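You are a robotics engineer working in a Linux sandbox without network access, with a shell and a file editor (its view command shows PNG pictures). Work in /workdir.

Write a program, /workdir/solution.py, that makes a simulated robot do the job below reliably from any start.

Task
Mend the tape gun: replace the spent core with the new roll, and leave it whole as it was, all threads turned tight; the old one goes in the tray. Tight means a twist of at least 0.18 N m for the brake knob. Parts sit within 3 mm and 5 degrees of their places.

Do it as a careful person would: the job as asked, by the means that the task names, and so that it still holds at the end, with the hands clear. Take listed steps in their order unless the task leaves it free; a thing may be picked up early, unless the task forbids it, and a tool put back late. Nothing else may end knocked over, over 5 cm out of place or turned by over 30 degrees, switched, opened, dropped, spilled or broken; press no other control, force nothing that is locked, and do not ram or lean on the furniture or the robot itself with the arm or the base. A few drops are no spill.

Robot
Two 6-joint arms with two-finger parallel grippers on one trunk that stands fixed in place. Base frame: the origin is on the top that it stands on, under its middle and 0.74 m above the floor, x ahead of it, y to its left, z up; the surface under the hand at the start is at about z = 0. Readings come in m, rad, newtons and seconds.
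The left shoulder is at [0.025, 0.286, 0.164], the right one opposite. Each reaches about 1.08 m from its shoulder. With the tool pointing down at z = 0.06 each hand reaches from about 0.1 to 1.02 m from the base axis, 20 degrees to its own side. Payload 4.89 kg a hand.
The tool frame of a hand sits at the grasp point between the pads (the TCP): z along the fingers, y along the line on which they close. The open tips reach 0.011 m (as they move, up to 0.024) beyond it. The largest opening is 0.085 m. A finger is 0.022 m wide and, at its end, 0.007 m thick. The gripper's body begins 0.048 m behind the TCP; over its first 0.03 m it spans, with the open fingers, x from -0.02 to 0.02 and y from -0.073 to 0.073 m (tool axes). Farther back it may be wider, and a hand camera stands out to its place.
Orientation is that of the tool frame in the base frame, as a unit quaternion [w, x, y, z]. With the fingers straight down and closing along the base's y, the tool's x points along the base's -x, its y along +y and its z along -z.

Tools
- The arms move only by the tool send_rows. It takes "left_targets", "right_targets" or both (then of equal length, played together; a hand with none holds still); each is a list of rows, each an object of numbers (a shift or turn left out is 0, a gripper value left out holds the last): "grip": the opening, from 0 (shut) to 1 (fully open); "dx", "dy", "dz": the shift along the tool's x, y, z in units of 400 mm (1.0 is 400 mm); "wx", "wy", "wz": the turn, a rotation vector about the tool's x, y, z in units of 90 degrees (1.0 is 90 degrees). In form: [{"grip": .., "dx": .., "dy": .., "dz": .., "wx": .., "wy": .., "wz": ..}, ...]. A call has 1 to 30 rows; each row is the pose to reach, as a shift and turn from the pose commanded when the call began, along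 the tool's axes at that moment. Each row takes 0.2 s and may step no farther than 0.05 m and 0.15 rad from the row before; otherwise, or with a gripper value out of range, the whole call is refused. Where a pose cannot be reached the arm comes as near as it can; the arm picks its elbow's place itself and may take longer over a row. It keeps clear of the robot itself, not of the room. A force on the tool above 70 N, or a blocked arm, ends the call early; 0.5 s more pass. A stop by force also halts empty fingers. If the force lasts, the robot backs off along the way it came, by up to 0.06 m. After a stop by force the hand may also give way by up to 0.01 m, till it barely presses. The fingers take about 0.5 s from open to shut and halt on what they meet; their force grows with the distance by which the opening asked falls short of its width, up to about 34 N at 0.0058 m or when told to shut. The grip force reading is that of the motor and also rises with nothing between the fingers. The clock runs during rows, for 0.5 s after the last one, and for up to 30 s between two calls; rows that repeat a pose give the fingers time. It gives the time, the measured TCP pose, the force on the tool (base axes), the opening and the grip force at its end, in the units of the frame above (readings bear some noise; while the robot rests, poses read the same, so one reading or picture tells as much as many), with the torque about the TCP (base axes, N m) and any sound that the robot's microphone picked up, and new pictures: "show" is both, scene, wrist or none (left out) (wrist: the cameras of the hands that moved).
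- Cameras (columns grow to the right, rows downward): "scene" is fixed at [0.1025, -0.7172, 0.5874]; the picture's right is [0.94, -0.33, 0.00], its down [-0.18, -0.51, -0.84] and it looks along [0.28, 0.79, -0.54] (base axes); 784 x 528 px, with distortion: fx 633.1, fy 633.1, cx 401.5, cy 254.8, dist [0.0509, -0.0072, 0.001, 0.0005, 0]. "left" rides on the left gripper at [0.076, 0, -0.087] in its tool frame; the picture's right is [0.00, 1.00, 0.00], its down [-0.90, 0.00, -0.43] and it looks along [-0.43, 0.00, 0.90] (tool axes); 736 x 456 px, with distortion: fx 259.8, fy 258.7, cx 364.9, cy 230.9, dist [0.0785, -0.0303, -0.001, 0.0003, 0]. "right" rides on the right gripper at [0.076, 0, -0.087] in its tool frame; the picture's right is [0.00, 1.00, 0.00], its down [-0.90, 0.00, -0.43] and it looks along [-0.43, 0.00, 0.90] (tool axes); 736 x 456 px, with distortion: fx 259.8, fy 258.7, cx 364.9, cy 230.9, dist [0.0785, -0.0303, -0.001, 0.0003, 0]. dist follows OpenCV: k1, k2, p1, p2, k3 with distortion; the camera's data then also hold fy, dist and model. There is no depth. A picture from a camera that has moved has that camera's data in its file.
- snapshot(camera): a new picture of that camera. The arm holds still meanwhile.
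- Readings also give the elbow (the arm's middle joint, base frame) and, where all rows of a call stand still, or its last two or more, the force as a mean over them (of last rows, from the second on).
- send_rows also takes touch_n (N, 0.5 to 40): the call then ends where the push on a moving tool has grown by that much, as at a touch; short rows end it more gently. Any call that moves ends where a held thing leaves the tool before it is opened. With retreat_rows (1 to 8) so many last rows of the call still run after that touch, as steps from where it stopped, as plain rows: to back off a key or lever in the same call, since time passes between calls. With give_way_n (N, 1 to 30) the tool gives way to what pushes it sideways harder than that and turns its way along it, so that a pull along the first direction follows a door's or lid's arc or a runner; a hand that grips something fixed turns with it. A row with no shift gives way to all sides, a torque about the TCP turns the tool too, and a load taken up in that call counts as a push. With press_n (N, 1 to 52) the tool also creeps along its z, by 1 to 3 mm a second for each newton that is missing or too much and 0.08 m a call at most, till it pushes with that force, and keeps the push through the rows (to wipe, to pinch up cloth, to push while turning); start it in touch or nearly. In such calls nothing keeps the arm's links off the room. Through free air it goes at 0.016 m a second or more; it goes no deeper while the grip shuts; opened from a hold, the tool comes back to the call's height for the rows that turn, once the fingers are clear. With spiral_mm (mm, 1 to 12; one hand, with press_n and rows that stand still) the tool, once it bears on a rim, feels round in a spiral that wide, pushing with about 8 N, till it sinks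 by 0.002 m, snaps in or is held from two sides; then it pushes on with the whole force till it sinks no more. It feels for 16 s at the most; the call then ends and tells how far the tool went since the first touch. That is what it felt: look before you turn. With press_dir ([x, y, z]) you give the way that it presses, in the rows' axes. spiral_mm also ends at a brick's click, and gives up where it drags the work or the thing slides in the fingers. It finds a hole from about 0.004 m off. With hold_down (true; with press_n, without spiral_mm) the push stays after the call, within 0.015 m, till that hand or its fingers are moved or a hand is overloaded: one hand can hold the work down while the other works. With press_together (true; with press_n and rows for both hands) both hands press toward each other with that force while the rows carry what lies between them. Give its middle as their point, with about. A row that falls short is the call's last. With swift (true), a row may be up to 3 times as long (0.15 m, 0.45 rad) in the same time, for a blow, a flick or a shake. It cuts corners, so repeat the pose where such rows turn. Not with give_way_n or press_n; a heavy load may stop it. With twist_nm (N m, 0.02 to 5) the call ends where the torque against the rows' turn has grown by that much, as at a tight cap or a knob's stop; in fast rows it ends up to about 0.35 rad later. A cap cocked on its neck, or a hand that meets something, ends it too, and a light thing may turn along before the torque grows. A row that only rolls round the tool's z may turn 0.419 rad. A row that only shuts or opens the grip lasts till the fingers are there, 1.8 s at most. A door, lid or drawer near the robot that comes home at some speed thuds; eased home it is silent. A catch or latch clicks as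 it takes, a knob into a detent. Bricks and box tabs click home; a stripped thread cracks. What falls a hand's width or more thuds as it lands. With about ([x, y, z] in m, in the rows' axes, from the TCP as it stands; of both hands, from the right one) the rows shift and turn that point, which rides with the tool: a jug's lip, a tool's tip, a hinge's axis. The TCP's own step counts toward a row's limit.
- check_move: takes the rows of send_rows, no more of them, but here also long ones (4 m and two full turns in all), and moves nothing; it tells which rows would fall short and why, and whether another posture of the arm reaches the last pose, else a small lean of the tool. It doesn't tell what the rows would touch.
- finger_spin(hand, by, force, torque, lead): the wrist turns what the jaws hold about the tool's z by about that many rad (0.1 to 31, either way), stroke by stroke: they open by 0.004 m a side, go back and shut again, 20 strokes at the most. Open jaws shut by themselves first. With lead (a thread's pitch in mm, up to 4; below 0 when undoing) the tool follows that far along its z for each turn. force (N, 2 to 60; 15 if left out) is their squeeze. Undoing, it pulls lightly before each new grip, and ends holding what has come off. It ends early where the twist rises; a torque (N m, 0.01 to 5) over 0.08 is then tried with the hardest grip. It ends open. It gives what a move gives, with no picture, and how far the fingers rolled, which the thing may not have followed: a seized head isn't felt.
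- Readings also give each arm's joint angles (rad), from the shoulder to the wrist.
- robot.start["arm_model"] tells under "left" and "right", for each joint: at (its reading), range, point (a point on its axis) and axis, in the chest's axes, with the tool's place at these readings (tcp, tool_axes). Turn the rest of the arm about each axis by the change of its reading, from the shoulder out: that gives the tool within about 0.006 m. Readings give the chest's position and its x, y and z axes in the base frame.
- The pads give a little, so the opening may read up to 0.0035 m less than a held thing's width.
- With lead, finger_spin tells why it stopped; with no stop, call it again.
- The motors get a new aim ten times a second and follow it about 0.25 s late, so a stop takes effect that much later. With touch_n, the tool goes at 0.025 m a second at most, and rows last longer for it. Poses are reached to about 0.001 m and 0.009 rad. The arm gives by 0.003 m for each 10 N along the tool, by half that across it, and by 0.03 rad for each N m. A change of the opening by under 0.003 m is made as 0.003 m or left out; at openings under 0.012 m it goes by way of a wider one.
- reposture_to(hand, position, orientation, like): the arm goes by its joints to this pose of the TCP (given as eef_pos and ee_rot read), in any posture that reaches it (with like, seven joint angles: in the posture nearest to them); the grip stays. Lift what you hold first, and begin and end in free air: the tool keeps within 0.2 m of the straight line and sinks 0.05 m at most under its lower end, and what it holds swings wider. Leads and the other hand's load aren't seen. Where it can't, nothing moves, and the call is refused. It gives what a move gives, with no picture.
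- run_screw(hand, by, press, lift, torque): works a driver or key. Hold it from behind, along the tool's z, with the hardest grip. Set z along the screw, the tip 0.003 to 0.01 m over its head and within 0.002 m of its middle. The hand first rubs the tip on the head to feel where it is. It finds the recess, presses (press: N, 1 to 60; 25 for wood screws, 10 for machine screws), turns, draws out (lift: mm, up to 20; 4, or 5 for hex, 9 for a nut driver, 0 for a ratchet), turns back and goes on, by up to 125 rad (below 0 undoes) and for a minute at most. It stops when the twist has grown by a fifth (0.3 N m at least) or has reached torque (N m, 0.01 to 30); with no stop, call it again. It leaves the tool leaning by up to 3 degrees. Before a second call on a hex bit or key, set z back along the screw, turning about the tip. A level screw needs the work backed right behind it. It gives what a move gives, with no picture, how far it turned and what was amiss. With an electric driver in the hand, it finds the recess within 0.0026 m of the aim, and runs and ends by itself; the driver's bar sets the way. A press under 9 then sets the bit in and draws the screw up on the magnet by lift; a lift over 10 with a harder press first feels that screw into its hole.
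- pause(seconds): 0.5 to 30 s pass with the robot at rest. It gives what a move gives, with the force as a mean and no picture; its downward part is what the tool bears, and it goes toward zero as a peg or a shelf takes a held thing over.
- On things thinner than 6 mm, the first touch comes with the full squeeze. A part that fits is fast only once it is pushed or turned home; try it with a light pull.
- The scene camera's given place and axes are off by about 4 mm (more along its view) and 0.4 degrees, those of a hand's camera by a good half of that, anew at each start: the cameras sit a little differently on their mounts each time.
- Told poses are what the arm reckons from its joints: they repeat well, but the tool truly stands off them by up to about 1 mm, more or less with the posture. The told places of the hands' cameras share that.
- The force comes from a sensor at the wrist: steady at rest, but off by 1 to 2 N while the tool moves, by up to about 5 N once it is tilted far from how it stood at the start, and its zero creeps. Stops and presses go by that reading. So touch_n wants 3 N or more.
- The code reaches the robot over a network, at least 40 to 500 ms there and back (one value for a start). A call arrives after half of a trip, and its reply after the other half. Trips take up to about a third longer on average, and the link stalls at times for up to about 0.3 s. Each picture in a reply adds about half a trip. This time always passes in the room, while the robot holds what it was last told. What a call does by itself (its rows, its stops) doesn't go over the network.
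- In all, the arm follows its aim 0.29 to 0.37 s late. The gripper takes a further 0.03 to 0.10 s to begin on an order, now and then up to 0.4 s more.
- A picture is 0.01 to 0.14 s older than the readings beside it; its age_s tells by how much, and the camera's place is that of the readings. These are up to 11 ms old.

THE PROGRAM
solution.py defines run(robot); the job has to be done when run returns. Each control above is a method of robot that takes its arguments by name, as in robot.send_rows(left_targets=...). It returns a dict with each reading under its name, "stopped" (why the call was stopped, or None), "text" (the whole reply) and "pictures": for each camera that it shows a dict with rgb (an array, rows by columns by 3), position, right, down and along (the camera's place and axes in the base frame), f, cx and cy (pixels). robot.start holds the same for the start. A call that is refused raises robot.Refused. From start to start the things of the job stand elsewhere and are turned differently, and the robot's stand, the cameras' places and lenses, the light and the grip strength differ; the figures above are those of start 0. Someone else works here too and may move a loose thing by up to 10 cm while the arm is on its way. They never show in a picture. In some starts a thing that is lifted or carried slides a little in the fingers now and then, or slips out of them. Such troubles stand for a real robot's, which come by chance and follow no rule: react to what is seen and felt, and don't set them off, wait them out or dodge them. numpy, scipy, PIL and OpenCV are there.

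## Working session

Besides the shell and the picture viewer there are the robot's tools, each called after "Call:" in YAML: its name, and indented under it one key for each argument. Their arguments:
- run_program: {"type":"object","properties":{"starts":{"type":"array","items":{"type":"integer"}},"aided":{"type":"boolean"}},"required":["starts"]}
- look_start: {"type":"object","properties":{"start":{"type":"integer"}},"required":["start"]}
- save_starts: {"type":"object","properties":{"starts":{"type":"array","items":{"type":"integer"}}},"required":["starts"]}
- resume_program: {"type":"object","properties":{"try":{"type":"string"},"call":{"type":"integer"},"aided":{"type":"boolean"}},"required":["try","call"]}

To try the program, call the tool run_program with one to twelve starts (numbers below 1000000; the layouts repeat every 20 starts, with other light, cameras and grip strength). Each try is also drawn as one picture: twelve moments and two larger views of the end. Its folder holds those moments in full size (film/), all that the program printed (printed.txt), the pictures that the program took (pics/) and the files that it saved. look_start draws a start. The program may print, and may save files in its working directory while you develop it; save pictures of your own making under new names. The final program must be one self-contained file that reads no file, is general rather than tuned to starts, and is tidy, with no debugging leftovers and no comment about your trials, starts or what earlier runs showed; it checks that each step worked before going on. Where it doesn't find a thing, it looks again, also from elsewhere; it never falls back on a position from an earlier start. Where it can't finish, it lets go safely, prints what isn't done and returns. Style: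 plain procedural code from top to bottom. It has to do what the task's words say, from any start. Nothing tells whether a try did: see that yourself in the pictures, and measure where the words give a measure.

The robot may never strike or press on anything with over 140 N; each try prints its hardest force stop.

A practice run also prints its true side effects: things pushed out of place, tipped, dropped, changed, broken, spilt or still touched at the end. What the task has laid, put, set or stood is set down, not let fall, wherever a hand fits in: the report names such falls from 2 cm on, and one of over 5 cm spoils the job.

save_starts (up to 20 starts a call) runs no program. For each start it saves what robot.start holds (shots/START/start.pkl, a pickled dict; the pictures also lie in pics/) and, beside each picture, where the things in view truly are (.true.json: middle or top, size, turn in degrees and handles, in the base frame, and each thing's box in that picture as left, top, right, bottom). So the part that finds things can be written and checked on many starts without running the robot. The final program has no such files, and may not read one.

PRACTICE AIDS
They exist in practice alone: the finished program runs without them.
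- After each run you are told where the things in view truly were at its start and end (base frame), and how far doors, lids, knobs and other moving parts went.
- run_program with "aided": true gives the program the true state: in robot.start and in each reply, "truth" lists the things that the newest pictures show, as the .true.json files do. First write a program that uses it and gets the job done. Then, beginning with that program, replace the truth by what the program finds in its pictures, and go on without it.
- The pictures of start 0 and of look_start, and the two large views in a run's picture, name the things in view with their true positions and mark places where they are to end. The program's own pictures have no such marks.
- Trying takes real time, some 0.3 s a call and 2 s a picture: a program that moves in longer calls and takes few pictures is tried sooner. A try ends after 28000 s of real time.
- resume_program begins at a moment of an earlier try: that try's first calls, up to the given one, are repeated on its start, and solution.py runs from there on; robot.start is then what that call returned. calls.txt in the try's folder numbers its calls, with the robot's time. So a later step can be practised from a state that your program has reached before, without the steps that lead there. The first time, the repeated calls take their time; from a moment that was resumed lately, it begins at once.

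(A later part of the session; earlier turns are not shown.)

```bash
cd /workdir; sed -n 330,900p dev/final.py
```

```text
def move(robot, place=None, angles=None, hand='right', grip=None, hold=0, step=0.035, **options):
    """Moves a hand in a straight line. Returns whether a touch or twist that was asked for stopped it."""
    start, goal = aim[hand], aim[hand].copy()
    goal[:3] = start[:3] if place is None else place
    goal[3:] = start[3:] if angles is None else angles
    way = goal - start
    only_rolls = np.linalg.norm(way[:3]) < 0.0015 and not way[4:].any()
    count = int(max(np.linalg.norm(way[:3]) / step, np.linalg.norm(way[3:]) / (20 if only_rolls else 7.5))) + 1
    if count + hold > 30:
        return (move(robot, *np.split(start + way / 2, 2), hand, grip, 0, step, **options)
                or move(robot, *np.split(goal, 2), hand, grip, hold, step, **options))
    axes, rows = orientation(start[3:]), []
    for share in np.minimum(np.arange(1, count + hold + 1) / count, 1):
        turn = Rot.from_matrix(axes.T @ orientation(start[3:] + share * way[3:])).as_rotvec()
        row = dict(zip(('dx', 'dy', 'dz', 'wx', 'wy', 'wz'), np.r_[share * way[:3] @ axes / 0.4, turn / (np.pi / 2)].tolist()))
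        rows.append(row if grip is None else dict(row, grip=grip))
    reading.update(robot.send_rows(**{hand + '_targets': rows}, **options))
    miss = measured(hand) - goal
    short = 'press_n' not in options and (np.linalg.norm(miss[:3]) > 0.008 or np.linalg.norm(miss[3:]) > 5)
    aim[hand] = measured(hand) if reading['stopped'] or short or 'press_n' in options else goal
    if held:
        part, (tcp, tool) = held['part'], tool_pose()
        poses[part] = tcp + tool @ held['middle'], tool @ held['turn']
        if 'left the tool' in str(reading['stopped']) or reading['right_grip_width'] < 0.002:
            held.clear()
            raise Mishap(f'the {part} slipped out of the fingers')
    if (reading['stopped'] and not options) or (short and not reading['stopped']):
        raise Mishap(f'the {hand} hand did not get through')
    return bool(reading['stopped'])


def rise(robot, by, **options):
    return move(robot, aim['right'][:3] + by * UP, **options)


def align(robot, place, angles):
    """Moves through free air and takes out what error is left."""
    move(robot, place, angles, hold=1)
    miss = measured() - aim['right']
    if np.linalg.norm(miss[:3]) > 0.0006 or np.linalg.norm(miss[3:]) > 0.5:
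        aim['right'] = measured()
        move(robot, place, angles, hold=1)


def look(robot):
    reading.update(robot.snapshot(camera='right'))
    return prepare(reading['pictures']['right'], *tool_pose(), reading['right_grip_width'])


# ---------------------------------------------------------------- room to move

def cells(points):
    """Columns and rows of the height map, which has 2 mm cells."""
    return np.clip((points[..., :2] + [0, 0.7]) / 0.002, 0, [449, 699]).astype(np.int32)


def relief(without=None):
    """A height map of all that has been found, save for one part."""
    blocks = {
        'gun': [(0.016, box(-0.025, 0.11, 0, 0.09)), (0.016, ring(0.045, 0)[:, :2]), (0.062, ring(0.013, 0)[:, :2]),
                (0.0915, ring(0.004, 0)[:, :2]), (0.067, box(-0.01, 0.1, 0.076, 0.092)),
                (0.071, box(0.078, 0.121, -0.01, 0.08)), (0.042, HANDLE), *[(0.059, np.multiply(rib, 1.1)) for rib in RIBS]],
        'tray': [(0.039, box(*sorted((x, 0.96 * x)), -0.07, 0.07)) for x in (-0.075, 0.075)]
                + [(0.039, box(-0.075, 0.075, *sorted((y, 0.96 * y)))) for y in (-0.07, 0.07)],
        'leaflet': [(BOARD + 1.4 * (x + 0.005), box(x, 0.195, -0.21, 0.21)) for x in np.arange(0, 0.19, 0.005)],
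    }
    ground = np.full((700, 450), BOARD, np.float32)
    for name, (middle, turn) in poses.items():
        if name in blocks:
            shapes = [(height, middle[:2] + corners @ turn[:2, :2].T) for height, corners in blocks[name]]
        else:
            points = middle + EDGES[name][:, :3] @ turn.T
            shapes = [] if name == without else [(points[:, 2].max(), points)]
        for height, points in shapes:
            ground = np.maximum(ground, cv2.fillConvexPoly(0 * ground, cv2.convexHull(cells(points)), float(height)))
    return cv2.dilate(ground, np.ones((3, 3)))


def hand_points(width):
    """Points, in the tool's axes, that fill the gripper, its wrist and its camera."""
    behind = [((-0.04, 0.04), (-0.04, 0.04), (-0.16, -0.075)), ((0.04, 0.1), (-0.03, 0.03), (-0.12, -0.072))]
    return np.vstack([filled(spans, 0.006) for spans in gripper_boxes(width)] + [filled(spans, 0.012) for spans in behind])


def sunk(ground, points, place, angles):
    """How deep points that ride with the tool would be in the height map."""
    points = place + points @ orientation(angles).T
    column, row = cells(points).T
    return ground[row, column] - points[:, 2]


def roomiest(part, choices, wanted):
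    """Of the tool's poses, the one that leaves the open hand room and is nearest to the wanted yaw."""
    ground, hand = relief(part), hand_points(0.085 * PARTS[part]['opening'])
    return min(choices, key=lambda choice: np.maximum(sunk(ground, hand, *choice) + 0.002, 0).sum()
               + 1e-4 * abs(choice[1][0] - wanted))


def travel(robot, place, angles, grip=None):
    """Goes up, across and down to a place, just clear of what lies between."""
    start, goal = aim['right'], np.r_[place, angles]
    points = hand_points(reading['right_grip_width'] if grip is None else 0.085 * grip)
    if held:
        spec = PARTS[held['part']]
        body = filled([(-spec['radius'], spec['radius'])] * 2 + [(-spec['half'], spec['half'])], 0.005)
        points = np.vstack([points, held['middle'] + body[np.hypot(*body.T[:2]) <= spec['radius']] @ held['turn'].T])
    ground = relief(held.get('part'))
    height = 0.012 + max(sunk(ground, points, between[:3] * [1, 1, 0], between[3:]).max()
                         for between in np.linspace(start, goal, 40))
    height = height if held else max(height, CRUISE)
    if start[2] < height - 0.002:
        move(robot, [*start[:2], height], step=0.015 if held else 0.035)
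    move(robot, [*place[:2], max(height, place[2])], angles, grip=grip, hold=1)
    if place[2] < height:
        move(robot, place, hold=1)


def free_spot(part):
    """A place on the board near the spindle that is clear, out of the left hand's way and off the other parts' paths."""
    hub, turn = poses['gun']
    radius = PARTS[part]['radius']
    spots = lattice(hub * [1, 1, 0], (0.22, 0.26, 0), 0.005, [LEVEL])[0]
    room = cv2.distanceTransform((relief(part) < BOARD + 0.002).astype(np.uint8), cv2.DIST_L2, 5) * 0.002
    column, row = cells(spots).T
    ways = (spots - hub)[:, :2]
    cost = np.linalg.norm(ways, axis=1) + 400 * np.maximum(0.045 + radius - room[row, column], 0) ** 2
    cost += 3 * np.maximum(0.19 - np.linalg.norm((spots - hub - turn @ HANDLE_GRIP)[:, :2], axis=1), 0)
    cost += 3 * np.maximum(ways @ turn[:2, 0], 0)
    for other in set(PARTS) & set(poses) - {part}:
        there = np.broadcast_to((poses[other][0] - hub)[:2], ways.shape)
        if np.linalg.norm(there[0]) > 0.02:
            for point, path in ((there, ways), (ways, there)):
                share = np.clip((point * path).sum(1) / ((path * path).sum(1) + 1e-9), 0, 1)[:, None]
                cost += np.maximum(radius + PARTS[other]['radius'] - np.linalg.norm(point - share * path, axis=1), 0)
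    return spots[cost.argmin()]


# ---------------------------------------------------------------- finding things

def overview(robot, places, height):
    """Pictures from high up, with the camera looking nearly straight down."""
    views = []
    for place in places:
        travel(robot, [*place, height], pitched(0, 20), grip=1)
        views.append(look(robot))
    return views


def look_round(robot, middle, yaws):
    """Close pictures of a place, with the camera on different sides of it."""
    views = []
    for yaw in sorted(yaws, key=lambda yaw: yaw * (1 if aim['right'][3] < np.mean(yaws) else -1)):
        travel(robot, [*middle[:2], max(CRUISE, middle[2] + 0.04)], [yaw, 0, 0], grip=None if views else 0.8)
        views.append(look(robot))
    return views


def spot_on_board(views, name, edges, height, headings):
    """Searches pictures from high up for a thing that stands on the board. Returns whether it is there."""
    turns = [spun(angle) for angle in headings]
    unknown, step = (SLIDES_AND_TURNS, 0.012) if len(turns) > 1 else (SLIDES, 0.006)
    *pose, shown = search(views, edges, *lattice([0.42, 0, height], (0.28, 0.56, 0), step, turns), unknown, step)[0]
    if shown > SEEN:
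        poses[name] = tuple(pose)
    return shown > SEEN


def survey(robot):
    """Finds the gun, the new roll, the tray and the leaflet, and calibrates the camera on the gun."""
    wanted = [('gun', EDGES['gun with knob'], 0, range(0, 360, 8)), ('tray', EDGES['tray'], 0, range(0, 180, 10)),
              ('roll', EDGES['roll'], BOARD + PARTS['roll']['half'], [0])]
    for places in ([(0.43, -0.18), (0.43, 0.12)], [(0.46, 0.25), (0.36, 0), (0.46, -0.3)], [(0.5, -0.1), (0.36, -0.25), (0.36, 0.15)]):
        views = overview(robot, places, 0.35)
        wanted = [thing for thing in wanted if not spot_on_board(views, *thing)]
        if not wanted:
            break
    else:
        raise Mishap(f'the {wanted[0][0]} was not found')
    hub, turn = poses['gun']
    close = look_round(robot, hub, (-90, 0, 90, 170))
    hub, _, shown = calibrate(close, hub)
    if shown < SEEN:
        mount[:] = 0
        raise Mishap('the knob and disc were not made out from close by')
    poses['gun'] = near(close, EDGES['gun with knob'], hub, turn, SLIDES_AND_TURNS, 0.002)[:2]
    for part in ('knob', 'disc', 'core'):
        poses[part] = seat(part), LEVEL
    beyond = lattice(hub + [0.18, 0, 0], (0.12, 0.25, 0), 0.012, [spun(angle) for angle in range(-30, 31, 4)])
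    *pose, shown = search(views + close, EDGES['leaflet'], *beyond, SLIDES_AND_TURNS, 0.012)[0]
    if shown > SEEN / 2:
        poses['leaflet'] = tuple(pose)


def find_stand(robot, name, edges):
    """Measures where the gun or the tray stands now. Returns the close pictures."""
    for places in ([(0.43, -0.15), (0.43, 0.15)], [(0.46, 0.25), (0.36, 0), (0.46, -0.3)], None):
        views = look_round(robot, poses[name][0], (0, 80))
        turns = [poses[name][1] @ spun(angle) for angle in range(-12, 13, 2)]
        *pose, shown = search(views, edges, *lattice(poses[name][0], (0.02, 0.02, 0), 0.004, turns), SLIDES_AND_TURNS, 0.004)[0]
        if shown > 0.8 * SEEN:
            poses[name] = tuple(pose)
            return views
        if places:
            spot_on_board(overview(robot, places, 0.35), name, edges, 0, range(0, 360, 8))
    raise Mishap(f'the {name} was not found')


def seat(part):
    return poses['gun'][0] + PARTS[part]['seat'] * UP


def measure(views, part, middle, turn):
    """Fits a part's pose and, where it stands level on the board or on its seat, takes that as given."""
    middle, turn, shown = fit(views, EDGES[part], middle, turn, TUMBLES)
    if PARTS[part]['wall'] and turn[2, 2] < 0:
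        turn = turn @ DOWN
    height = seat(part)[2] if np.linalg.norm((middle - seat(part))[:2]) < 0.004 else BOARD + PARTS[part]['half']
    if abs(middle[2] - height) < 0.002 and tilt(turn) < (8 if part == 'knob' else 2.5):
        return fit(views, EDGES[part], np.array([*middle[:2], height]), LEVEL, SLIDES)
    return middle, turn, shown


def hunt(robot, part, centre, reach):
    """Searches a piece of the board for a part that may lie any way up. Returns whether it is there."""
    places = [centre[:2] + shift for shift in ((-0.1, 0), (-0.02, -0.09), (0.03, 0), (-0.02, 0.09))]
    views = overview(robot, np.clip(places, (0.25, -0.5), (0.5, 0.4)), 0.22)
    step = 0.005 if part == 'knob' else 0.01
    spread = np.arange(0.5, 60 if part == 'knob' else 300)
    heights, rounds = 1 - 2 * spread / len(spread), 2.4 * spread
    axes = np.stack([np.cos(rounds) * np.sqrt(1 - heights ** 2), np.sin(rounds) * np.sqrt(1 - heights ** 2), heights], 1)
    turns = [orientation([0, *lean_to(axis)]) @ DOWN for axis in axes if axis[2] > 0 or not PARTS[part]['wall']]
    middles, turns = lattice([*centre[:2], 0.06], (reach, reach, 0.051), step, turns)
    *pose, shown = search(views, EDGES[part], middles, turns, TUMBLES, step)[0]
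    if shown > SEEN:
        poses[part] = tuple(pose)
    return shown > SEEN


def find(robot, part, views=None):
    """Measures where a part is now: first where it should be, then round about, then all over the board."""
    last = poses[part][0]
    for centre in [last, *[poses['gun'][0] + [x, y, 0] for y in (0, -0.22, 0.22, -0.4) for x in (-0.14, 0.02)], None]:
        middle, turn = poses[part]
        views = views or look_round(robot, middle, (0, 80))
        *pose, shown = measure(views, part, *near(views, EDGES[part], middle, turn, reach=0.012)[:2])
        if shown > SEEN:
            poses[part] = tuple(pose)
            return
        views = None
        if centre is not None:
            hunt(robot, part, centre, 0.13)
    raise Mishap(f'the {part} was not found')


def on_spindle(part):
    middle, turn = poses[part]
    return np.linalg.norm((middle - seat(part))[:2]) < 0.004 and tilt(turn) < 12


def seated(part):
    middle, turn = poses[part]
    return on_spindle(part) and abs(middle[2] - seat(part)[2]) < 0.0025 and tilt(turn) < 4


def laid_out(part):
    """Whether a part stands upright on the board, clear of the gun's hub."""
    middle, turn = poses[part]
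    return (tilt(turn) < 4 and middle[2] < BOARD + PARTS[part]['half'] + 0.003
            and np.linalg.norm((middle - seat(part))[:2]) > PARTS[part]['radius'] + 0.065)


# ---------------------------------------------------------------- picking and placing

def yaws_round(wanted):
    return [yaw for yaw in wanted + np.arange(-360, 361, 10) if -95 < yaw < 165]


def wanted_yaw():
    """The yaw at which one finger goes between two ribs of the hub, on the side away from the handle."""
    return (heading(poses['gun'][1]) + 95) % 360 - 95


def shut(robot, part):
    move(robot, grip=0)
    if abs(reading['right_grip_width'] - PARTS[part]['width']) > 0.0035:
        raise Mishap(f'the fingers did not get hold of the {part}')


def let_go(robot, part):
    held.clear()
    move(robot, grip=float(np.clip((reading['right_grip_width'] + 0.012) / 0.085, 0, 1)))
    aim['right'] = measured()


def pick(robot, part):
    """Grasps a part along its axis: the knob and the disc by the middle, the core and the roll by the wall."""
    spec = PARTS[part]
    middle, turn = poses[part]
    lean = lean_to(turn[:, 2] * np.sign(turn[2, 2]))
    choices = [(middle - orientation([yaw, *lean]) @ [0, side * spec['wall'], spec['depth']], [yaw, *lean])
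               for side in (1, -1) for yaw in yaws_round(wanted_yaw()) if side > 0 or not laid_out(part)]
    place, angles = roomiest(part, choices, wanted_yaw())
    tool = orientation(angles)
    offset = (middle - place) @ tool
    travel(robot, place - 0.035 * tool[:, 2], angles, grip=spec['opening'])
    now, _, shown = near([look(robot)], EDGES[part], middle, turn, reach=0.006)
    if shown < 0.8 * SEEN:
        raise Mishap(f'the {part} is no longer where it was')
    place = place + (now - middle) * (0.5 if np.linalg.norm(now - middle) < 0.002 else 1)
    align(robot, place - 0.035 * tool[:, 2], angles)
    move(robot, place, touch_n=5)
    short = (place - tool_pose()[0]) @ tool[:, 2]
    if short > 0.006:
        raise Mishap(f'the fingers met something on the way to the {part}')
    shut(robot, part)
    held.update(part=part, middle=offset + [0, 0, short], turn=tool.T @ turn)


def has_slid(robot):
    """Looks at how the held part sits in the fingers now."""
    part, (place, tool) = held['part'], tool_pose()
    middle, turn = place + tool @ held['middle'], tool @ DOWN
    turns = [turn @ Rot.from_euler('y', angle, degrees=True).as_matrix() for angle in range(-30, 31, 3)]
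    now, turned, shown = search([look(robot)], EDGES[part], *lattice(middle, (0.014, 0, 0.014), 0.002, turns, turn),
                                np.array([1, 0.3, 1, 0, 1, 0]), 0.002)[0]
    shift = (now - middle) @ tool
    slid = (abs(shift @ [0.8, 0, 0.6]) > 0.0022 or np.linalg.norm(shift) > 0.0055
            or tilt(turn.T @ turned) > (10 if part == 'knob' else 3.5))
    if slid and shown > SEEN:
        held.update(middle=(now - place) @ tool, turn=tool.T @ turned)
    return slid


def bring(robot, middle, above, wanted):
    """Carries the held part, level, to so far above a place. Returns the tool's pose for that place."""
    axis = held['turn'][:, 2] * -np.sign(held['turn'][2, 2])
    leans = [[yaw, *-lean_to(orientation([yaw, 0, 0]) @ axis)] for yaw in yaws_round(wanted)]
    place, angles = roomiest(held['part'], [(middle - orientation(angles) @ held['middle'], angles) for angles in leans], wanted)
    travel(robot, place + above * UP, angles)
    return place, angles


def set_down(robot, spot):
    """Lowers the held part until it stands at a spot, and lets go."""
    part = held['part']
    place, _ = bring(robot, spot + PARTS[part]['half'] * UP, 0.018, aim['right'][3])
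    if not move(robot, place - 0.012 * UP, touch_n=4):
        raise Mishap(f'nothing took the weight of the {part}')
    let_go(robot, part)
    rise(robot, 0.035)


def hold_gun(robot):
    """The left hand takes the gun by its handle."""
    if aim['left'][2] > 0.06:
        hub, turn = poses['gun']
        place, yaw = hub + turn @ HANDLE_GRIP, (heading(turn) - 69 + 90) % 180 - 90
        move(robot, place + [0, 0.12, 0.18], [yaw, 0, 0], 'left', grip=0.75)
        move(robot, place + spun(yaw) @ [-0.02, 0, 0.08], pitched(yaw, -12), 'left')
        stopped = move(robot, place, hand='left', touch_n=6)
        move(robot, hand='left', grip=0.75 if stopped else 0)
        if not 0.025 < reading['left_grip_width'] < 0.048:
            raise Mishap('the left hand did not get hold of the gun')


def free_gun(robot):
    """The left hand lets go and withdraws to the side."""
    if aim['left'][1] < 0.5:
        move(robot, hand='left', grip=0.75)
        move(robot, [aim['left'][0] - 0.02, aim['left'][1], max(aim['left'][2], 0.16)], hand='left')
        move(robot, [0.36, 0.62, 0.34], [0, 0, 0], 'left')


# ---------------------------------------------------------------- the steps of the job

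def pull_holds(robot, by):
    """Lifts the gripped knob a little and tells whether the thread holds it back."""
    rise(robot, by, hold=4)
    return reading['right_wrist_force'][2] < held['rest'] - 1.4


def unscrew(robot):
    """Turns the knob off its thread, stroke by stroke, and ends holding it."""
    hold_gun(robot)
    find(robot, 'knob')
    middle = poses['knob'][0].copy()
    travel(robot, middle + 0.045 * UP, [-105, 0, 0], grip=0.5)
    rest = reading['right_wrist_force'][2]
    for _ in range(14):
        place = middle + PARTS['knob']['depth'] * UP
        align(robot, [*place[:2], aim['right'][2]], [-105, 0, 0])
        if move(robot, place, touch_n=8):
            raise Mishap('the fingers met something on the way to the knob')
        shut(robot, 'knob')
        move(robot, place + PITCH * 0.8 * UP, [183, *aim['right'][4:]])
        middle[2] = min(middle[2] + PITCH * 0.8, seat('knob')[2] + 0.0075)
        poses['knob'] = middle.copy(), LEVEL
        if middle[2] > seat('knob')[2] + 0.0045:
            held.update(part='knob', middle=PARTS['knob']['depth'] * UP, turn=DOWN, rest=rest)
            if not pull_holds(robot, 0.003) and not pull_holds(robot, 0.004):
                return
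            move(robot, middle + PARTS['knob']['depth'] * UP)
        let_go(robot, 'knob')
        move(robot, angles=[-105, *aim['right'][4:]])
    raise Mishap('the knob does not come off')


def lay_out(robot, part):
    """Leaves a part standing upright on the board, taking it off the gun if it is there."""
    find(robot, part)
    if not laid_out(part):
        if part == 'knob' and on_spindle(part):
            unscrew(robot)
        else:
            free_gun(robot)
            pick(robot, part)
        set_down(robot, free_spot(part) + BOARD * UP)
        free_gun(robot)
        find(robot, part)
        if not laid_out(part):
            raise Mishap(f'the {part} does not stand upright on the board')


def in_tray():
    middle, turn = poses['tray']
    offset = (poses['core'][0] - middle) @ turn
    return (np.abs(offset[:2]) < 0.032).all() and offset[2] < 0.041 and tilt(poses['core'][1]) < 5


def discard_core(robot):
    """Stands the spent core in the tray."""
    find_stand(robot, 'tray', EDGES['tray'])
    find(robot, 'core')
    pick(robot, 'core')
    set_down(robot, poses['tray'][0] + 0.013 * UP)
    find(robot, 'core', find_stand(robot, 'tray', EDGES['tray']))
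    if not in_tray():
        raise Mishap('the core does not stand in the tray')


def slip_on(robot, part, rim):
    """Lowers the held part over the spindle, feeling for the way where it bears on a rim so far above its seat."""
    place, angles = bring(robot, seat(part), rim + 0.008, wanted_yaw())
    if has_slid(robot):
        place, angles = bring(robot, seat(part), rim + 0.008, wanted_yaw())
    align(robot, place + (rim + 0.008) * UP, angles)
    move(robot, place - 0.006 * UP, touch_n=5)
    if tool_pose()[0][2] > place[2] + 0.006:
        move(robot, hold=3, press_n=6, spiral_mm=5)
        move(robot, [*aim['right'][:2], place[2] - 0.006], touch_n=5)
    if tool_pose()[0][2] > place[2] + 0.008:
        raise Mishap(f'the {part} does not go on')
    let_go(robot, part)
    rise(robot, 0.035)


def put_on(robot, part, before, after, rim):
    """Seats the roll or the disc on the gun, which looks as named before and after."""
    lay_out(robot, part)
    find_stand(robot, 'gun', EDGES[before])
    pick(robot, part)
    slip_on(robot, part, rim)
    find(robot, part, find_stand(robot, 'gun', EDGES[after]))
    if not seated(part):
        raise Mishap(f'the {part} does not sit in its place')


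def start_knob(robot):
    """Fetches the knob and sets it on the tip of the spindle."""
    lay_out(robot, 'knob')
    hold_gun(robot)
    find_stand(robot, 'gun', EDGES['gun with disc'])
    pick(robot, 'knob')
    place = seat('knob') + held['middle'][2] * UP
    travel(robot, place + 0.019 * UP, [183, 0, 0])
    if has_slid(robot):
        raise Mishap('the knob slid in the fingers')
    align(robot, place + 0.019 * UP, [183, 0, 0])
    move(robot, place + 0.003 * UP, touch_n=4)
    move(robot, angles=[-105, *aim['right'][4:]], press_n=4, twist_nm=0.12)
    if tool_pose()[0][2] > place[2] + 0.0095:
        move(robot, hold=3, press_n=5, spiral_mm=4)
    if tool_pose()[0][2] > place[2] + 0.0105:
        raise Mishap('the knob does not go on the spindle')
    let_go(robot, 'knob')


def screw_on(robot):
    """Screws the knob down until it bears on the disc, then tightens it."""
    if on_spindle('knob'):
        hold_gun(robot)
        find(robot, 'knob')
    if not on_spindle('knob'):
        start_knob(robot)
        find(robot, 'knob')
    if not on_spindle('knob'):
        raise Mishap('the knob is not on the spindle')
    middle = poses['knob'][0].copy()
    travel(robot, middle + 0.04 * UP, [183, 0, 0], grip=0.5)
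    for _ in range(12):
        align(robot, [*middle[:2], aim['right'][2]], [183, 0, 0])
        move(robot, middle + PARTS['knob']['depth'] * UP, touch_n=8)
        shut(robot, 'knob')
        bears = move(robot, angles=[-105, *aim['right'][4:]], press_n=3, twist_nm=0.12)
        let_go(robot, 'knob')
        if bears:
            break
        middle[2] = max(middle[2] - PITCH * 0.8, seat('knob')[2])
        move(robot, angles=[183, *aim['right'][4:]])
    else:
        raise Mishap('the knob does not come to bear')
    for torque in TIGHT:
        align(robot, [*middle[:2], seat('knob')[2] + PARTS['knob']['depth']], [110, 0, 0])
        reading.update(robot.finger_spin(hand='right', by=4., force=20, torque=torque, lead=1000 * PITCH))
        aim['right'] = measured()
        tight = 'torque asked for' in reading['text']
        if tight:
            break
    poses['knob'] = np.array([*middle[:2], seat('knob')[2]]), LEVEL
    find(robot, 'knob')
    if not (tight and seated('knob')):
        raise Mishap('the knob is not tight on its seat')
    free_gun(robot)


def back_off(robot):
    """Puts down what the right hand holds, and takes both hands away from the work."""
    if held:
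        try:
            set_down(robot, free_spot(held['part']) + BOARD * UP)
        except Mishap as mishap:
            print(f'While putting a part down, {mishap}.')
    held.clear()
    aim['right'] = measured()
    move(robot, grip=float(np.clip((reading['right_grip_width'] + 0.012) / 0.085, 0, 1)))
    move(robot, [*aim['right'][:2], max(aim['right'][2], 0.22)])
    free_gun(robot)


def run(robot):
    reading.update(robot.start)
    aim.update(left=measured('left'), right=measured('right'))
    for hand in aim:
        move(robot, [*aim[hand][:2], 0.38], hand=hand)
    free_gun(robot)
    steps = [('find the things', survey),
             ('take the knob off', lay_out, 'knob'),
             ('take the disc off', lay_out, 'disc'),
             ('put the spent core in the tray', discard_core),
             ('put the new roll on', put_on, 'roll', 'gun bare', 'gun with core', 0.048),
             ('put the disc back', put_on, 'disc', 'gun with core', 'gun with disc', 0.029),
             ('screw the knob back tight', screw_on)]
    failures = 0
    while steps and failures < TRIES:
        name, step, *details = steps[0]
        try:
            if failures:
                back_off(robot)
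            step(robot, *details)
            steps, failures = steps[1:], 0
        except (Mishap, robot.Refused) as mishap:
            print(f'Trying to {name}: {mishap}.')
            failures += 1
    try:
        back_off(robot)
    except (Mishap, robot.Refused) as mishap:
        print(f'While withdrawing: {mishap}.')
    print('Not done: ' + '; '.join(step[0] for step in steps) + '.' if steps else 'The tape gun is reloaded.')
```

```bash
cd /workdir; cat dev/harness.py; cat dev/build.sh; cat dev/sm.sh; cat dev/ft.py; cat dev/x1.py; ls runs; nproc
```

```text
# ======== development harness (not part of the program)
import json, time, traceback
np.set_printoptions(precision=4, suppress=True, linewidth=200)
_N = {'call': 0, 'pic': 0, 'depth': 0}; _TR = {}
def _log(*a):
    with open('log.txt', 'a') as f: print(' ' * _N['depth'] + ' '.join(str(x) for x in a), file=f)
def _f(x, k=1000, d=1): return '[' + ' '.join(f'{v * k:.{d}f}' for v in np.ravel(x)) + ']'
_NAME = {'knob': 'brake knob', 'disc': 'keeper disc', 'core': 'spent core', 'roll': 'new roll', 'gun': 'green tape gun', 'tray': 'tray'}
def _tr(p):
    t = _TR.get(_NAME.get(p))
    return f"TRUE {_f(t['centre'], d=0)} y{t['yaw']:.0f} t{t['tilt']}" if t else ''
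class _Spy:
    def __init__(self, robot): self.robot = robot; self.start = robot.start; self.Refused = robot.Refused
    def __getattr__(self, name):
        def call(**kw):
            r = getattr(self.robot, name)(**kw); _N['call'] += 1
            if name == 'check_move': return r
            reading.update(r)
            for t in r.get('truth') or []: _TR[t['name']] = t
            if name == 'snapshot':
                pic = r['pictures'][kw['camera']]; _N['pic'] += 1; n = f"v{_N['pic']:03d}"
                cv2.imwrite(n + '.png', pic['rgb'][..., ::-1])
                d = {k: (v.tolist() if hasattr(v, 'tolist') else v) for k, v in pic.items() if k != 'rgb'}
                d.update(tcp=tool_pose()[0].tolist(), tool=tool_pose()[1].tolist(), width=reading['right_grip_width'], truth=r.get('truth'), mount=mount.tolist(),
                         poses={k: [v[0].tolist(), v[1].tolist()] for k, v in poses.items()})
                json.dump(d, open(n + '.json', 'w')); _log(f'. #{_N["call"]} snap {n}')
                return r
            h = 'left' if 'left_targets' in kw else 'right'; m = measured(h)
            opts = {k: v for k, v in kw.items() if 'targets' not in k}
            extra = ' | '.join(l for l in r['text'].split('\n') if not l.startswith(('left_', 'right_', 'chest', 'clock', 'left joints', 'right joints')))
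            _log(f". #{_N['call']} {r['clock']:.0f}s {h[0]} {_f(m[:3])} {_f(m[3:], 1)} F{_f(r[h + '_wrist_force'], 1)} T{_f(r[h + '_wrist_torque'], 1, 2)} w{r[h + '_grip_width'] * 1000:.1f}", opts or '', extra[:260].replace('the force on the tool changed by as much as was asked', 'TOUCH'))
            return r
        return call
def _wrap(name, after=None):
    f = globals()[name]
    def g(*a, **k):
        tag = name + '(' + ','.join(x for x in a if isinstance(x, str)) + ')'
        if not after: _log('>', tag); _N['depth'] += 1
        t = time.process_time()
        try: r = f(*a, **k)
        finally:
            if not after: _N['depth'] -= 1
        if after: _log('=', tag, after(r, *a), f'{time.process_time() - t:.1f}cpu' if time.process_time() - t > 1.5 else '')
        return r
    globals()[name] = g
def _p(r): return f'{_f(r[0])} h{heading(r[1]):.1f} t{tilt(r[1]):.1f}' + (f' q{r[2]:.2f}' if len(r) > 2 else '')
def _which(e): return next((k for k, v in EDGES.items() if v is e), '?')
for _n in 'survey unscrew lay_out discard_core slip_on put_on start_knob screw_on back_off pick set_down hunt turn_over'.split():
    if _n in globals(): _wrap(_n)
_wrap('search', lambda r, v, e, *a: f'{_which(e)} {_p(r[0])} {_tr(_which(e).split()[0])}')
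_wrap('near', lambda r, v, e, *a: f'{_which(e)} {_p(r)}')
_wrap('measure', lambda r, v, p, *a: f'{_p(r)} {_tr(p)}')
_wrap('calibrate', lambda r, *a: f'{_p(r)} {_f(mount)} {_tr("knob")}')
_wrap('has_slid', lambda r, *a: f'{r} expected {_p(poses[held["part"]])}')
_wrap('free_spot', lambda r, *a: _f(r))
_print = print
def print(*a, **k):
    if not k: _log('!!', *a)
    _print(*a, **k)
_run = run
def run(robot):
    try: _run(_Spy(robot))
    except Exception: _log(traceback.format_exc()); _print('CRASH', traceback.format_exc()[-200:])
#!/bin/bash
cd /workdir/dev; cat final.py harness.py "$@" > ../solution.py; python -c "import sys; sys.path.insert(0,'/workdir'); import solution" && echo built
#!/bin/bash
# short summary of runs
for d in "$@"; do echo "== $d"; grep -E "!!|has_slid\(\) True|spiral|rolled|Trace|Error|hunt" $d/log.txt | sed -E 's/ +\. (#[0-9]+) ([0-9]+s).*(spiral_mm|rolled)/ \1 \3/; s/the twist at the wrist rose to the torque asked for/OK/; s/; the commanded pose.*//' | cut -c1-170; done
import glob, json, sys, time, numpy as np, cv2
import final as F
from final import *
np.set_printoptions(precision=1, suppress=True, linewidth=170)
NAME={'knob':'brake knob','disc':'keeper disc','core':'spent core','roll':'new roll','gun':'green tape gun','tray':'tray','leaflet':'leaflet'}
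def load(f):
    d=json.load(open(f[:-3]+'json')); d['rgb']=cv2.imread(f)[...,::-1].copy()
    v=prepare(d,np.array(d['tcp']),np.array(d['tool']),d['width']); v['d']=d; v['file']=f
    return v
def V(d,pat): return [load(f) for f in sorted(glob.glob(f'{d}/{pat}.png'))]
def truth(v,p):
    for t in v['d']['truth'] or []:
        if t['name']==NAME[p]: return t
def tru(v,p): return np.array(truth(v,p)['centre']) if truth(v,p) else np.full(3,np.nan)
def draw(v,items,zoom=1,crop=None,gamma=0.7):
    im=np.clip(np.exp(v['log'])-30,0,255); im=((im/255)**gamma*255*(0.6+0.4*v['clear'][...,None])).astype('uint8')
    o=np.zeros(2)
    if crop is not None:
        o=np.clip(project(v,crop[0]).round()-crop[1],0,np.array(im.shape[1::-1])-2*crop[1]).astype(int); im=im[o[1]:o[1]+2*crop[1],o[0]:o[0]+2*crop[1]]
    im=cv2.resize(im,None,fx=zoom,fy=zoom,interpolation=cv2.INTER_CUBIC)
    for k,(e,c,R) in enumerate(items):
        e=e[facing(e,((camera(v)[0]-c)@R)[None])[0]]
        for u in (project(v,c+e[:,:3]@R.T)-o+0.5)*zoom-0.5:
            if np.abs(u).max()<5000: cv2.circle(im,tuple(u.round().astype(int)),int(zoom>1.5),[(255,0,255),(0,255,255),(255,60,0)][k%3],-1)
    return im
def save(ims,cols,f='/tmp/m.png'):
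    ims=ims+[0*ims[0]]*(-len(ims)%cols)
    cv2.imwrite(f,np.vstack([np.hstack(ims[i:i+cols]) for i in range(0,len(ims),cols)])[...,::-1])
def _x(robot):
    reading.update(robot.start); aim.update(left=measured('left'), right=measured('right'))
    def st(tag, n=4):
        T = []
        for i in range(n):
            r = robot.robot.pause(seconds=0.8); T.append(r['right_wrist_torque'][2])
        t = {x['name']: x for x in robot.robot.snapshot(camera='right')['truth']}
        _log(f"## {tag} hand {measured()[3]:.1f} knob-gun {t['brake knob']['yaw'] - t['green tape gun']['yaw']:.0f} gun {t['green tape gun']['yaw']} T {T} gf {reading['right_gripper_force']}")
    align(robot, [0.4112, -0.0298, 0.106], [0, 0, 0]); move(robot, grip=0); move(robot, angles=[70, 0, 0]); move(robot, grip=0.5)
    align(robot, [0.4112, -0.0298, 0.106], [170, 0, 0]); st('open', 2); move(robot, grip=0); st('shut', 2)
    for i in range(1, 19):
        move(robot, angles=[170 - 30 - 7 * i, 0, 0]); st('turn')
    move(robot, grip=0.5); st('open', 2)
    for tq in (0.4, 0.5, 0.7):
        align(robot, [0.4112, -0.0298, 0.106], [110, 0, 0])
        reading.update(robot.finger_spin(hand='right', by=3., force=20, torque=tq, lead=1.25)); aim['right'] = measured(); _log('##', reading['stopped']); st(f'spin{tq}', 1)
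def run(robot): _x(_Spy(robot))
002_start0
003_start0
004_start0
005_start0
006_start1
006_start12
006_start16
006_start18
006_start19
006_start4
007_start1
007_start12
007_start2
007_start9
008_start12
008_start13
008_start16
008_start5
008_start7
008_start9
009_start9
010_start9
011_start100
011_start101
011_start102
012_start100
012_start101
013_start100
014_start102
014_start103
014_start104
014_start105
014_start106
014_start107
014_start108
014_start109
014_start110
014_start111
2
```

```bash
cd /workdir; dev/sm.sh runs/014_*; ls runs/014_start104 | head -30
```

```text
== runs/014_start102
 #201 spiral_mm': 5} the right tool went since the first touch: [-0.0028, -0.0046, -0.0023]
 #290 rolled: 0.279 | strokes: 2 | stopped: OK
!! The tape gun is reloaded.
== runs/014_start103
  = has_slid() True expected [407.3 22.7 105.7] h101.9 t0.3 
!! Trying to screw the knob back tight: the knob slid in the fingers.
  = has_slid() True expected [407.0 22.2 106.0] h101.2 t0.5 
!! Trying to screw the knob back tight: the knob slid in the fingers.
 #357 rolled: 0.436 | strokes: 2 | stopped: OK
!! The tape gun is reloaded.
== runs/014_start104
!! Trying to take the disc off: the disc slipped out of the fingers.
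 > hunt(disc)
!! Trying to put the disc back: the disc slipped out of the fingers.
  > hunt(disc)
  > hunt(disc)
  > hunt(disc)
  > hunt(disc)
  > hunt(disc)
 #388 rolled: 0.716 | strokes: 2 | stopped: OK
!! The tape gun is reloaded.
== runs/014_start105
!! Trying to take the knob off: the knob does not come off.
!! Trying to put the spent core in the tray: the core slipped out of the fingers.
 > hunt(core)
!! Trying to put the new roll on: the roll is no longer where it was.
  > hunt(roll)
 #349 spiral_mm': 5} the right tool went since the first touch: [0.0053, -0.0019, -0.0023]
!! Trying to screw the knob back tight: the knob slipped out of the fingers.
   > hunt(knob)
 #474 rolled: 0.89 | strokes: 2 | stopped: OK
!! The tape gun is reloaded.
== runs/014_start106
 #285 rolled: 0.628 | strokes: 2 | stopped: OK
!! The tape gun is reloaded.
== runs/014_start107
  = has_slid() True expected [410.1 21.3 105.4] h101.9 t0.4 
!! Trying to screw the knob back tight: the knob slid in the fingers.
 #328 rolled: 0.628 | strokes: 2 | stopped: OK
!! The tape gun is reloaded.
== runs/014_start108
!! Trying to put the new roll on: the roll slipped out of the fingers.
  > hunt(roll)
  = has_slid() True expected [409.5 -28.1 95.3] h-0.2 t0.3 
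 #321 rolled: 0.716 | strokes: 2 | stopped: OK
!! The tape gun is reloaded.
== runs/014_start109
!! Trying to put the disc back: the disc slipped out of the fingers.
  > hunt(disc)
 #319 rolled: 0.681 | strokes: 2 | stopped: OK
!! The tape gun is reloaded.
== runs/014_start110
 #286 rolled: 0.716 | strokes: 2 | stopped: OK
!! The tape gun is reloaded.
== runs/014_start111
 #286 rolled: 0.803 | strokes: 2 | stopped: OK
!! The tape gun is reloaded.
calls.txt
film
film.png
log.txt
pics
printed.txt
solution.py
v001.json
v001.png
v002.json
v002.png
v003.json
v003.png
v004.json
v004.png
v005.json
v005.png
v006.json
v006.png
v007.json
v007.png
v008.json
v008.png
v009.json
v009.png
v010.json
v010.png
v011.json
v011.png
v012.json
```

```bash
cd /workdir; grep -n -E "hunt|!!|= search|= measure" runs/014_start104/log.txt | cut -c1-200 | head -90
```

```text
11: = search() gun with knob [407.1 17.4 -0.0] h80.0 t0.0 q0.62 TRUE [335 71 50] y80 t0 1.8cpu
12: = search() tray [353.5 283.5 0.0] h89.2 t0.0 q0.69 TRUE [352 290 24] y-90 t0 
13: = search() roll [420.3 -301.3 33.0] h0.0 t0.0 q0.72 TRUE [419 -304 33] y-142 t0 
28: = search() leaflet [507.8 -3.4 -0.0] h0.1 t0.0 q0.44  
35: = measure(knob) [407.3 19.5 87.0] h-0.0 t0.0 q0.70 TRUE [407 20 87] y80 t0 
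46:  = measure(knob) [408.6 20.1 87.0] h0.0 t0.0 q0.71 TRUE [408 20 88] y81 t0 
122: = measure(knob) [448.2 -80.0 18.0] h-0.0 t0.0 q0.87 TRUE [448 -79 18] y-161 t0 
129: = measure(disc) [408.6 21.0 70.8] h0.0 t0.0 q0.77 TRUE [408 21 71] y81 t0 
142:!! Trying to take the disc off: the disc slipped out of the fingers.
152: = measure(disc) [348.1 -100.1 111.5] h0.0 t3.0 q0.07 TRUE [378 -41 47] y95 t45 
153: > hunt(disc)
162:  = search() disc [378.4 -41.4 44.9] h-4.2 t46.8 q0.61 TRUE [378 -41 47] y95 t45 30.7cpu
168: = measure(disc) [378.3 -41.1 44.9] h-4.5 t46.4 q0.68 TRUE [378 -41 47] y95 t45 
192: = measure(disc) [313.1 -145.1 16.5] h0.0 t0.0 q0.70 TRUE [312 -145 17] y89 t0 
198: = search() tray [352.3 287.1 -0.0] h90.1 t0.0 q0.65 TRUE [352 290 24] y-90 t0 
204: = measure(core) [409.0 21.7 39.5] h0.0 t0.0 q0.83 TRUE [409 22 40] y82 t0 
226: = search() tray [352.4 287.4 -0.0] h90.1 t0.0 q0.59 TRUE [352 290 24] y-90 t0 
228: = measure(core) [352.5 286.7 37.0] h0.2 t0.7 q0.79 TRUE [352 287 37] y82 t0 
236:  = measure(roll) [419.3 -304.5 33.0] h0.0 t0.0 q0.83 TRUE [419 -304 33] y-142 t0 
241: = search() gun bare [409.1 21.2 -0.0] h82.1 t0.0 q0.57 TRUE [336 71 50] y82 t0 
256:  = search() roll [410.5 21.4 95.9] h82.0 t0.6 q0.73 TRUE [410 22 96] y-142 t0 
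267: = search() gun with core [410.9 21.9 -0.0] h82.3 t0.0 q0.75 TRUE [336 71 50] y82 t0 
269: = measure(roll) [410.9 21.9 39.5] h0.0 t0.0 q0.83 TRUE [410 22 40] y-142 t0 
277:  = measure(disc) [313.1 -145.0 16.5] h0.0 t0.0 q0.71 TRUE [312 -145 17] y89 t0 
282: = search() gun with core [411.0 21.6 -0.0] h82.4 t0.0 q0.75 TRUE [336 71 50] y82 t0 
294:!! Trying to put the disc back: the disc slipped out of the fingers.
305:  = measure(disc) [302.4 -154.6 77.6] h-0.3 t2.7 q0.14 TRUE [313 -145 17] y96 t0 
306:  > hunt(disc)
315:   = search() disc [313.4 -145.3 16.7] h-0.4 t3.1 q0.48 TRUE [313 -145 17] y96 t0 29.3cpu
321:  = measure(disc) [300.9 -156.5 78.8] h-0.2 t2.3 q0.12 TRUE [313 -145 17] y96 t0 
322:  > hunt(disc)
331:   = search() disc [166.7 -101.1 -6.9] h138.7 t99.1 q0.53 TRUE [313 -145 17] y96 t0 27.8cpu
337:  = measure(disc) [165.7 -110.7 -20.4] h126.8 t95.8 q0.20 TRUE [313 -145 17] y96 t0 
338:  > hunt(disc)
347:   = search() disc [517.6 23.1 6.7] h6.8 t67.6 q0.60 TRUE [313 -145 17] y96 t0 27.5cpu
353:  = measure(disc) [512.9 14.4 16.8] h7.4 t70.0 q0.27 TRUE [313 -145 17] y96 t0 
354:  > hunt(disc)
363:   = search() disc [166.5 -112.5 -5.3] h-119.5 t99.0 q0.53 TRUE [313 -145 17] y96 t0 34.3cpu
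369:  = measure(disc) [164.2 -112.8 -11.3] h-113.2 t97.4 q0.16 TRUE [313 -145 17] y96 t0 
370:  > hunt(disc)
379:   = search() disc [311.9 -145.3 16.5] h0.1 t2.1 q0.70 TRUE [313 -145 17] y96 t0 35.6cpu
385:  = measure(disc) [313.5 -145.4 16.5] h0.0 t0.0 q0.72 TRUE [313 -145 17] y96 t0 
390: = search() gun with core [411.0 21.8 -0.0] h82.3 t0.0 q0.75 TRUE [336 71 50] y82 t0 
404:  = search() disc [410.7 22.3 108.1] h82.3 t0.1 q0.74 TRUE [411 22 108] y96 t0 
415: = search() gun with disc [411.3 21.8 -0.0] h82.2 t0.0 q0.70 TRUE [336 71 50] y82 t0 
417: = measure(disc) [410.9 22.3 70.8] h-0.0 t0.0 q0.71 TRUE [411 22 71] y96 t0 
426:   = measure(knob) [448.0 -80.2 18.0] h-0.0 t0.0 q0.88 TRUE [448 -79 18] y-161 t0 
435:  = search() gun with disc [411.0 22.0 -0.0] h82.0 t0.0 q0.62 TRUE [336 71 50] y82 t0 
449:  = search() knob [411.4 21.0 105.4] h-177.1 t6.1 q0.64 TRUE [411 22 106] y-60 t0 
461: = measure(knob) [410.3 23.1 93.5] h173.1 t2.7 q0.80 TRUE [410 24 94] y11 t0 
516: = measure(knob) [410.3 22.8 87.0] h-0.0 t0.0 q0.72 TRUE [410 23 87] y-145 t0 
523:!! The tape gun is reloaded.
```

```bash
cd /workdir; sed -n 283,386p runs/014_start104/log.txt | cut -c1-190
```

```text
 > pick(disc)
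  . #212 457s r [313.4 -144.9 134.9] [82.8 0.1 -0.1] F[0.4 0.5 -0.7] T[-0.07 0.06 0.00] w47.2  
  . #213 459s r [313.2 -145.8 73.0] [82.7 -0.1 -0.1] F[0.2 -0.1 0.0] T[0.01 0.02 -0.01] w47.2  
  . #214 snap v046
  = near() disc [312.9 -144.5 16.5] h-0.0 t0.0 q0.80 
  . #215 461s r [313.7 -144.9 73.1] [82.7 -0.1 -0.1] F[0.5 0.1 0.0] T[-0.02 0.06 0.00] w47.2  
  . #216 463s r [312.9 -144.3 73.2] [82.1 -0.1 -0.1] F[0.0 -0.2 -0.2] T[0.02 -0.01 0.00] w47.2  
  . #217 466s r [312.6 -145.2 37.6] [82.1 -0.1 -0.1] F[0.1 0.0 0.0] T[-0.01 0.02 0.00] w47.2 {'touch_n': 5} 
  . #218 467s r [312.6 -145.2 37.6] [82.1 -0.1 -0.1] F[0.0 0.1 0.5] T[-0.02 -0.01 0.00] w25.6  
 > slip_on(disc)
  . #219 469s r [312.0 -145.0 100.9] [82.1 0.1 -0.2] F[0.1 -0.3 -0.9] T[0.04 0.02 -0.02] w0.0  stopped in row 5 (right hand): the held thing left the tool; the commanded pose is now the meas
!! Trying to put the disc back: the disc slipped out of the fingers.
> back_off()
 . #220 471s r [312.1 -145.1 101.0] [82.1 -0.1 -0.1] F[0.3 -0.2 -0.8] T[0.02 0.04 -0.02] w12.0  
 . #221 473s r [312.3 -145.2 219.6] [82.1 0.1 -0.1] F[0.2 -0.1 -0.8] T[-0.01 0.03 -0.02] w12.0  
> put_on(disc,gun with core,gun with disc)
 > lay_out(disc)
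  . #222 475s r [311.8 -145.1 134.7] [80.2 -0.1 0.1] F[0.0 -0.1 0.1] T[0.00 0.00 0.00] w68.8  
  . #223 snap v047
  . #224 478s r [312.3 -145.6 134.6] [0.0 0.0 0.1] F[0.2 0.1 -0.2] T[-0.03 0.02 0.00] w68.8  
  . #225 snap v048
  = near() disc [302.2 -155.0 79.7] h-0.2 t0.3 q0.15 
  = measure(disc) [302.4 -154.6 77.6] h-0.3 t2.7 q0.14 TRUE [313 -145 17] y96 t0 
  > hunt(disc)
   . #226 481s r [250.8 -145.3 220.2] [0.1 0.1 20.1] F[1.6 0.2 -1.0] T[-0.02 0.27 -0.01] w85.3  
   . #227 snap v049
   . #228 484s r [292.4 -235.3 219.6] [0.1 0.1 20.2] F[1.4 0.9 -0.5] T[-0.14 0.21 0.05] w85.3  
   . #229 snap v050
   . #230 487s r [342.3 -144.6 219.6] [0.2 -0.0 20.2] F[1.1 0.6 -0.8] T[-0.10 0.18 0.04] w85.3  
   . #231 snap v051
   . #232 489s r [292.0 -54.7 219.4] [0.2 -0.0 20.2] F[1.3 0.0 -0.2] T[-0.01 0.18 -0.01] w85.3  
   . #233 snap v052
   = search() disc [313.4 -145.3 16.7] h-0.4 t3.1 q0.48 TRUE [313 -145 17] y96 t0 29.3cpu
  . #234 522s r [312.6 -145.1 134.8] [0.2 -0.2 0.2] F[0.0 0.2 -0.2] T[-0.05 0.00 0.00] w68.4  
  . #235 snap v053
  . #236 525s r [312.6 -145.0 134.7] [80.2 -0.1 -0.1] F[0.2 -0.3 -0.1] T[0.01 0.02 -0.02] w68.4  
  . #237 snap v054
  = near() disc [300.7 -156.7 79.7] h-0.2 t0.3 q0.13 
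  = measure(disc) [300.9 -156.5 78.8] h-0.2 t2.3 q0.12 TRUE [313 -145 17] y96 t0 
  > hunt(disc)
   . #238 529s r [249.8 21.7 219.7] [0.0 -0.1 20.2] F[1.2 -0.6 -0.5] T[0.07 0.18 -0.04] w85.3  
   . #239 snap v055
   . #240 532s r [251.1 -69.1 219.9] [0.0 0.0 20.2] F[1.2 0.8 -0.6] T[-0.12 0.20 0.03] w85.3  
   . #241 snap v056
   . #242 535s r [301.0 21.1 219.5] [0.0 -0.1 20.2] F[0.9 -0.1 -0.4] T[-0.01 0.13 -0.02] w85.3  
   . #243 snap v057
   . #244 538s r [250.7 111.2 219.5] [0.0 -0.1 20.2] F[0.9 0.1 -0.8] T[-0.02 0.16 0.00] w85.3  
   . #245 snap v058
   = search() disc [166.7 -101.1 -6.9] h138.7 t99.1 q0.53 TRUE [313 -145 17] y96 t0 27.8cpu
  . #246 569s r [167.1 -101.2 135.0] [-0.0 -0.2 0.1] F[0.5 0.2 -0.4] T[-0.04 0.07 -0.01] w68.4  
  . #247 snap v059
  . #248 572s r [166.7 -101.6 134.8] [80.2 -0.1 0.2] F[0.4 -0.1 -0.5] T[0.01 0.05 0.00] w68.4  
  . #249 snap v060
  = near() disc [164.4 -109.7 -21.4] h138.7 t99.1 q0.15 
  = measure(disc) [165.7 -110.7 -20.4] h126.8 t95.8 q0.20 TRUE [313 -145 17] y96 t0 
  > hunt(disc)
   . #250 577s r [330.7 21.3 219.8] [0.0 0.2 20.1] F[0.5 0.0 -0.7] T[-0.03 0.10 0.00] w85.3  
   . #251 snap v061
   . #252 580s r [411.1 -68.5 219.3] [0.0 0.3 20.1] F[0.7 0.8 -0.8] T[-0.12 0.14 0.03] w85.3  
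   . #253 snap v062
   . #254 583s r [460.5 22.1 219.6] [0.1 -0.0 20.1] F[0.9 -0.3 -0.5] T[0.02 0.13 -0.01] w85.3  
   . #255 snap v063
   . #256 586s r [410.8 111.7 219.8] [0.1 -0.0 20.1] F[1.3 -0.3 -0.6] T[0.02 0.21 -0.01] w85.3  
   . #257 snap v064
   = search() disc [517.6 23.1 6.7] h6.8 t67.6 q0.60 TRUE [313 -145 17] y96 t0 27.5cpu
  . #258 616s r [517.8 22.8 134.2] [0.1 -0.1 -0.0] F[-0.4 -0.1 0.1] T[0.00 -0.06 0.01] w68.4  
  . #259 snap v065
  . #260 620s r [517.7 22.9 134.1] [80.0 0.0 -0.0] F[0.0 0.0 -0.4] T[-0.01 0.00 -0.01] w68.4  
  . #261 snap v066
  = near() disc [513.2 15.6 17.5] h6.8 t67.6 q0.20 
  = measure(disc) [512.9 14.4 16.8] h7.4 t70.0 q0.27 TRUE [313 -145 17] y96 t0 
  > hunt(disc)
   . #262 624s r [249.9 -198.4 220.0] [0.1 -0.0 20.1] F[1.6 0.2 -0.8] T[-0.04 0.26 0.02] w85.3  
   . #263 snap v067
   . #264 627s r [251.1 -288.5 219.6] [0.1 -0.0 20.3] F[1.3 0.7 -0.5] T[-0.11 0.19 0.04] w85.3  
   . #265 snap v068
   . #266 630s r [301.3 -198.5 219.6] [0.1 -0.1 20.3] F[0.7 -0.4 -0.5] T[0.03 0.11 0.00] w85.3  
   . #267 snap v069
   . #268 632s r [251.1 -108.3 219.8] [0.1 -0.1 20.3] F[1.3 -0.1 -0.7] T[0.01 0.18 0.00] w85.3  
   . #269 snap v070
   = search() disc [166.5 -112.5 -5.3] h-119.5 t99.0 q0.53 TRUE [313 -145 17] y96 t0 34.3cpu
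  . #270 665s r [166.9 -113.1 135.0] [0.1 0.0 -0.0] F[0.5 -0.1 0.2] T[0.01 0.07 0.01] w68.4  
  . #271 snap v071
  . #272 668s r [166.8 -113.1 134.8] [80.2 0.0 0.2] F[0.5 -0.4 -0.1] T[0.05 0.07 0.00] w68.4  
  . #273 snap v072
  = near() disc [164.7 -113.5 -16.8] h-119.5 t99.0 q0.14 
  = measure(disc) [164.2 -112.8 -11.3] h-113.2 t97.4 q0.16 TRUE [313 -145 17] y96 t0 
  > hunt(disc)
   . #274 673s r [331.6 -198.5 219.8] [-0.1 -0.1 20.1] F[0.7 0.5 -0.5] T[-0.09 0.12 0.03] w85.3  
   . #275 snap v073
   . #276 676s r [411.8 -288.6 219.8] [-0.0 -0.1 20.1] F[1.3 0.5 -0.7] T[-0.08 0.22 0.03] w85.3  
   . #277 snap v074
   . #278 679s r [461.4 -198.3 219.3] [-0.1 -0.1 20.1] F[0.9 -0.3 -0.6] T[0.01 0.15 -0.01] w85.3  
   . #279 snap v075
   . #280 682s r [411.8 -108.1 219.9] [-0.1 -0.1 20.1] F[1.0 0.2 -0.5] T[-0.04 0.16 0.01] w85.3  
   . #281 snap v076
   = search() disc [311.9 -145.3 16.5] h0.1 t2.1 q0.70 TRUE [313 -145 17] y96 t0 35.6cpu
  . #282 714s r [312.6 -145.0 134.9] [0.1 0.0 -0.1] F[1.0 -0.2 0.3] T[0.02 0.13 0.00] w68.4  
  . #283 snap v077
  . #284 718s r [312.4 -145.5 134.8] [80.0 0.0 -0.0] F[0.8 -0.1 -0.1] T[0.01 0.11 0.00] w68.4  
  . #285 snap v078
  = near() disc [312.9 -145.2 16.6] h0.1 t2.1 q0.73 
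  = measure(disc) [313.5 -145.4 16.5] h0.0 t0.0 q0.72 TRUE [313 -145 17] y96 t0 
 . #286 721s r [410.3 21.6 134.6] [80.0 0.0 0.2] F[0.1 -1.0 -0.6] T[0.12 0.00 -0.01] w68.4  
```

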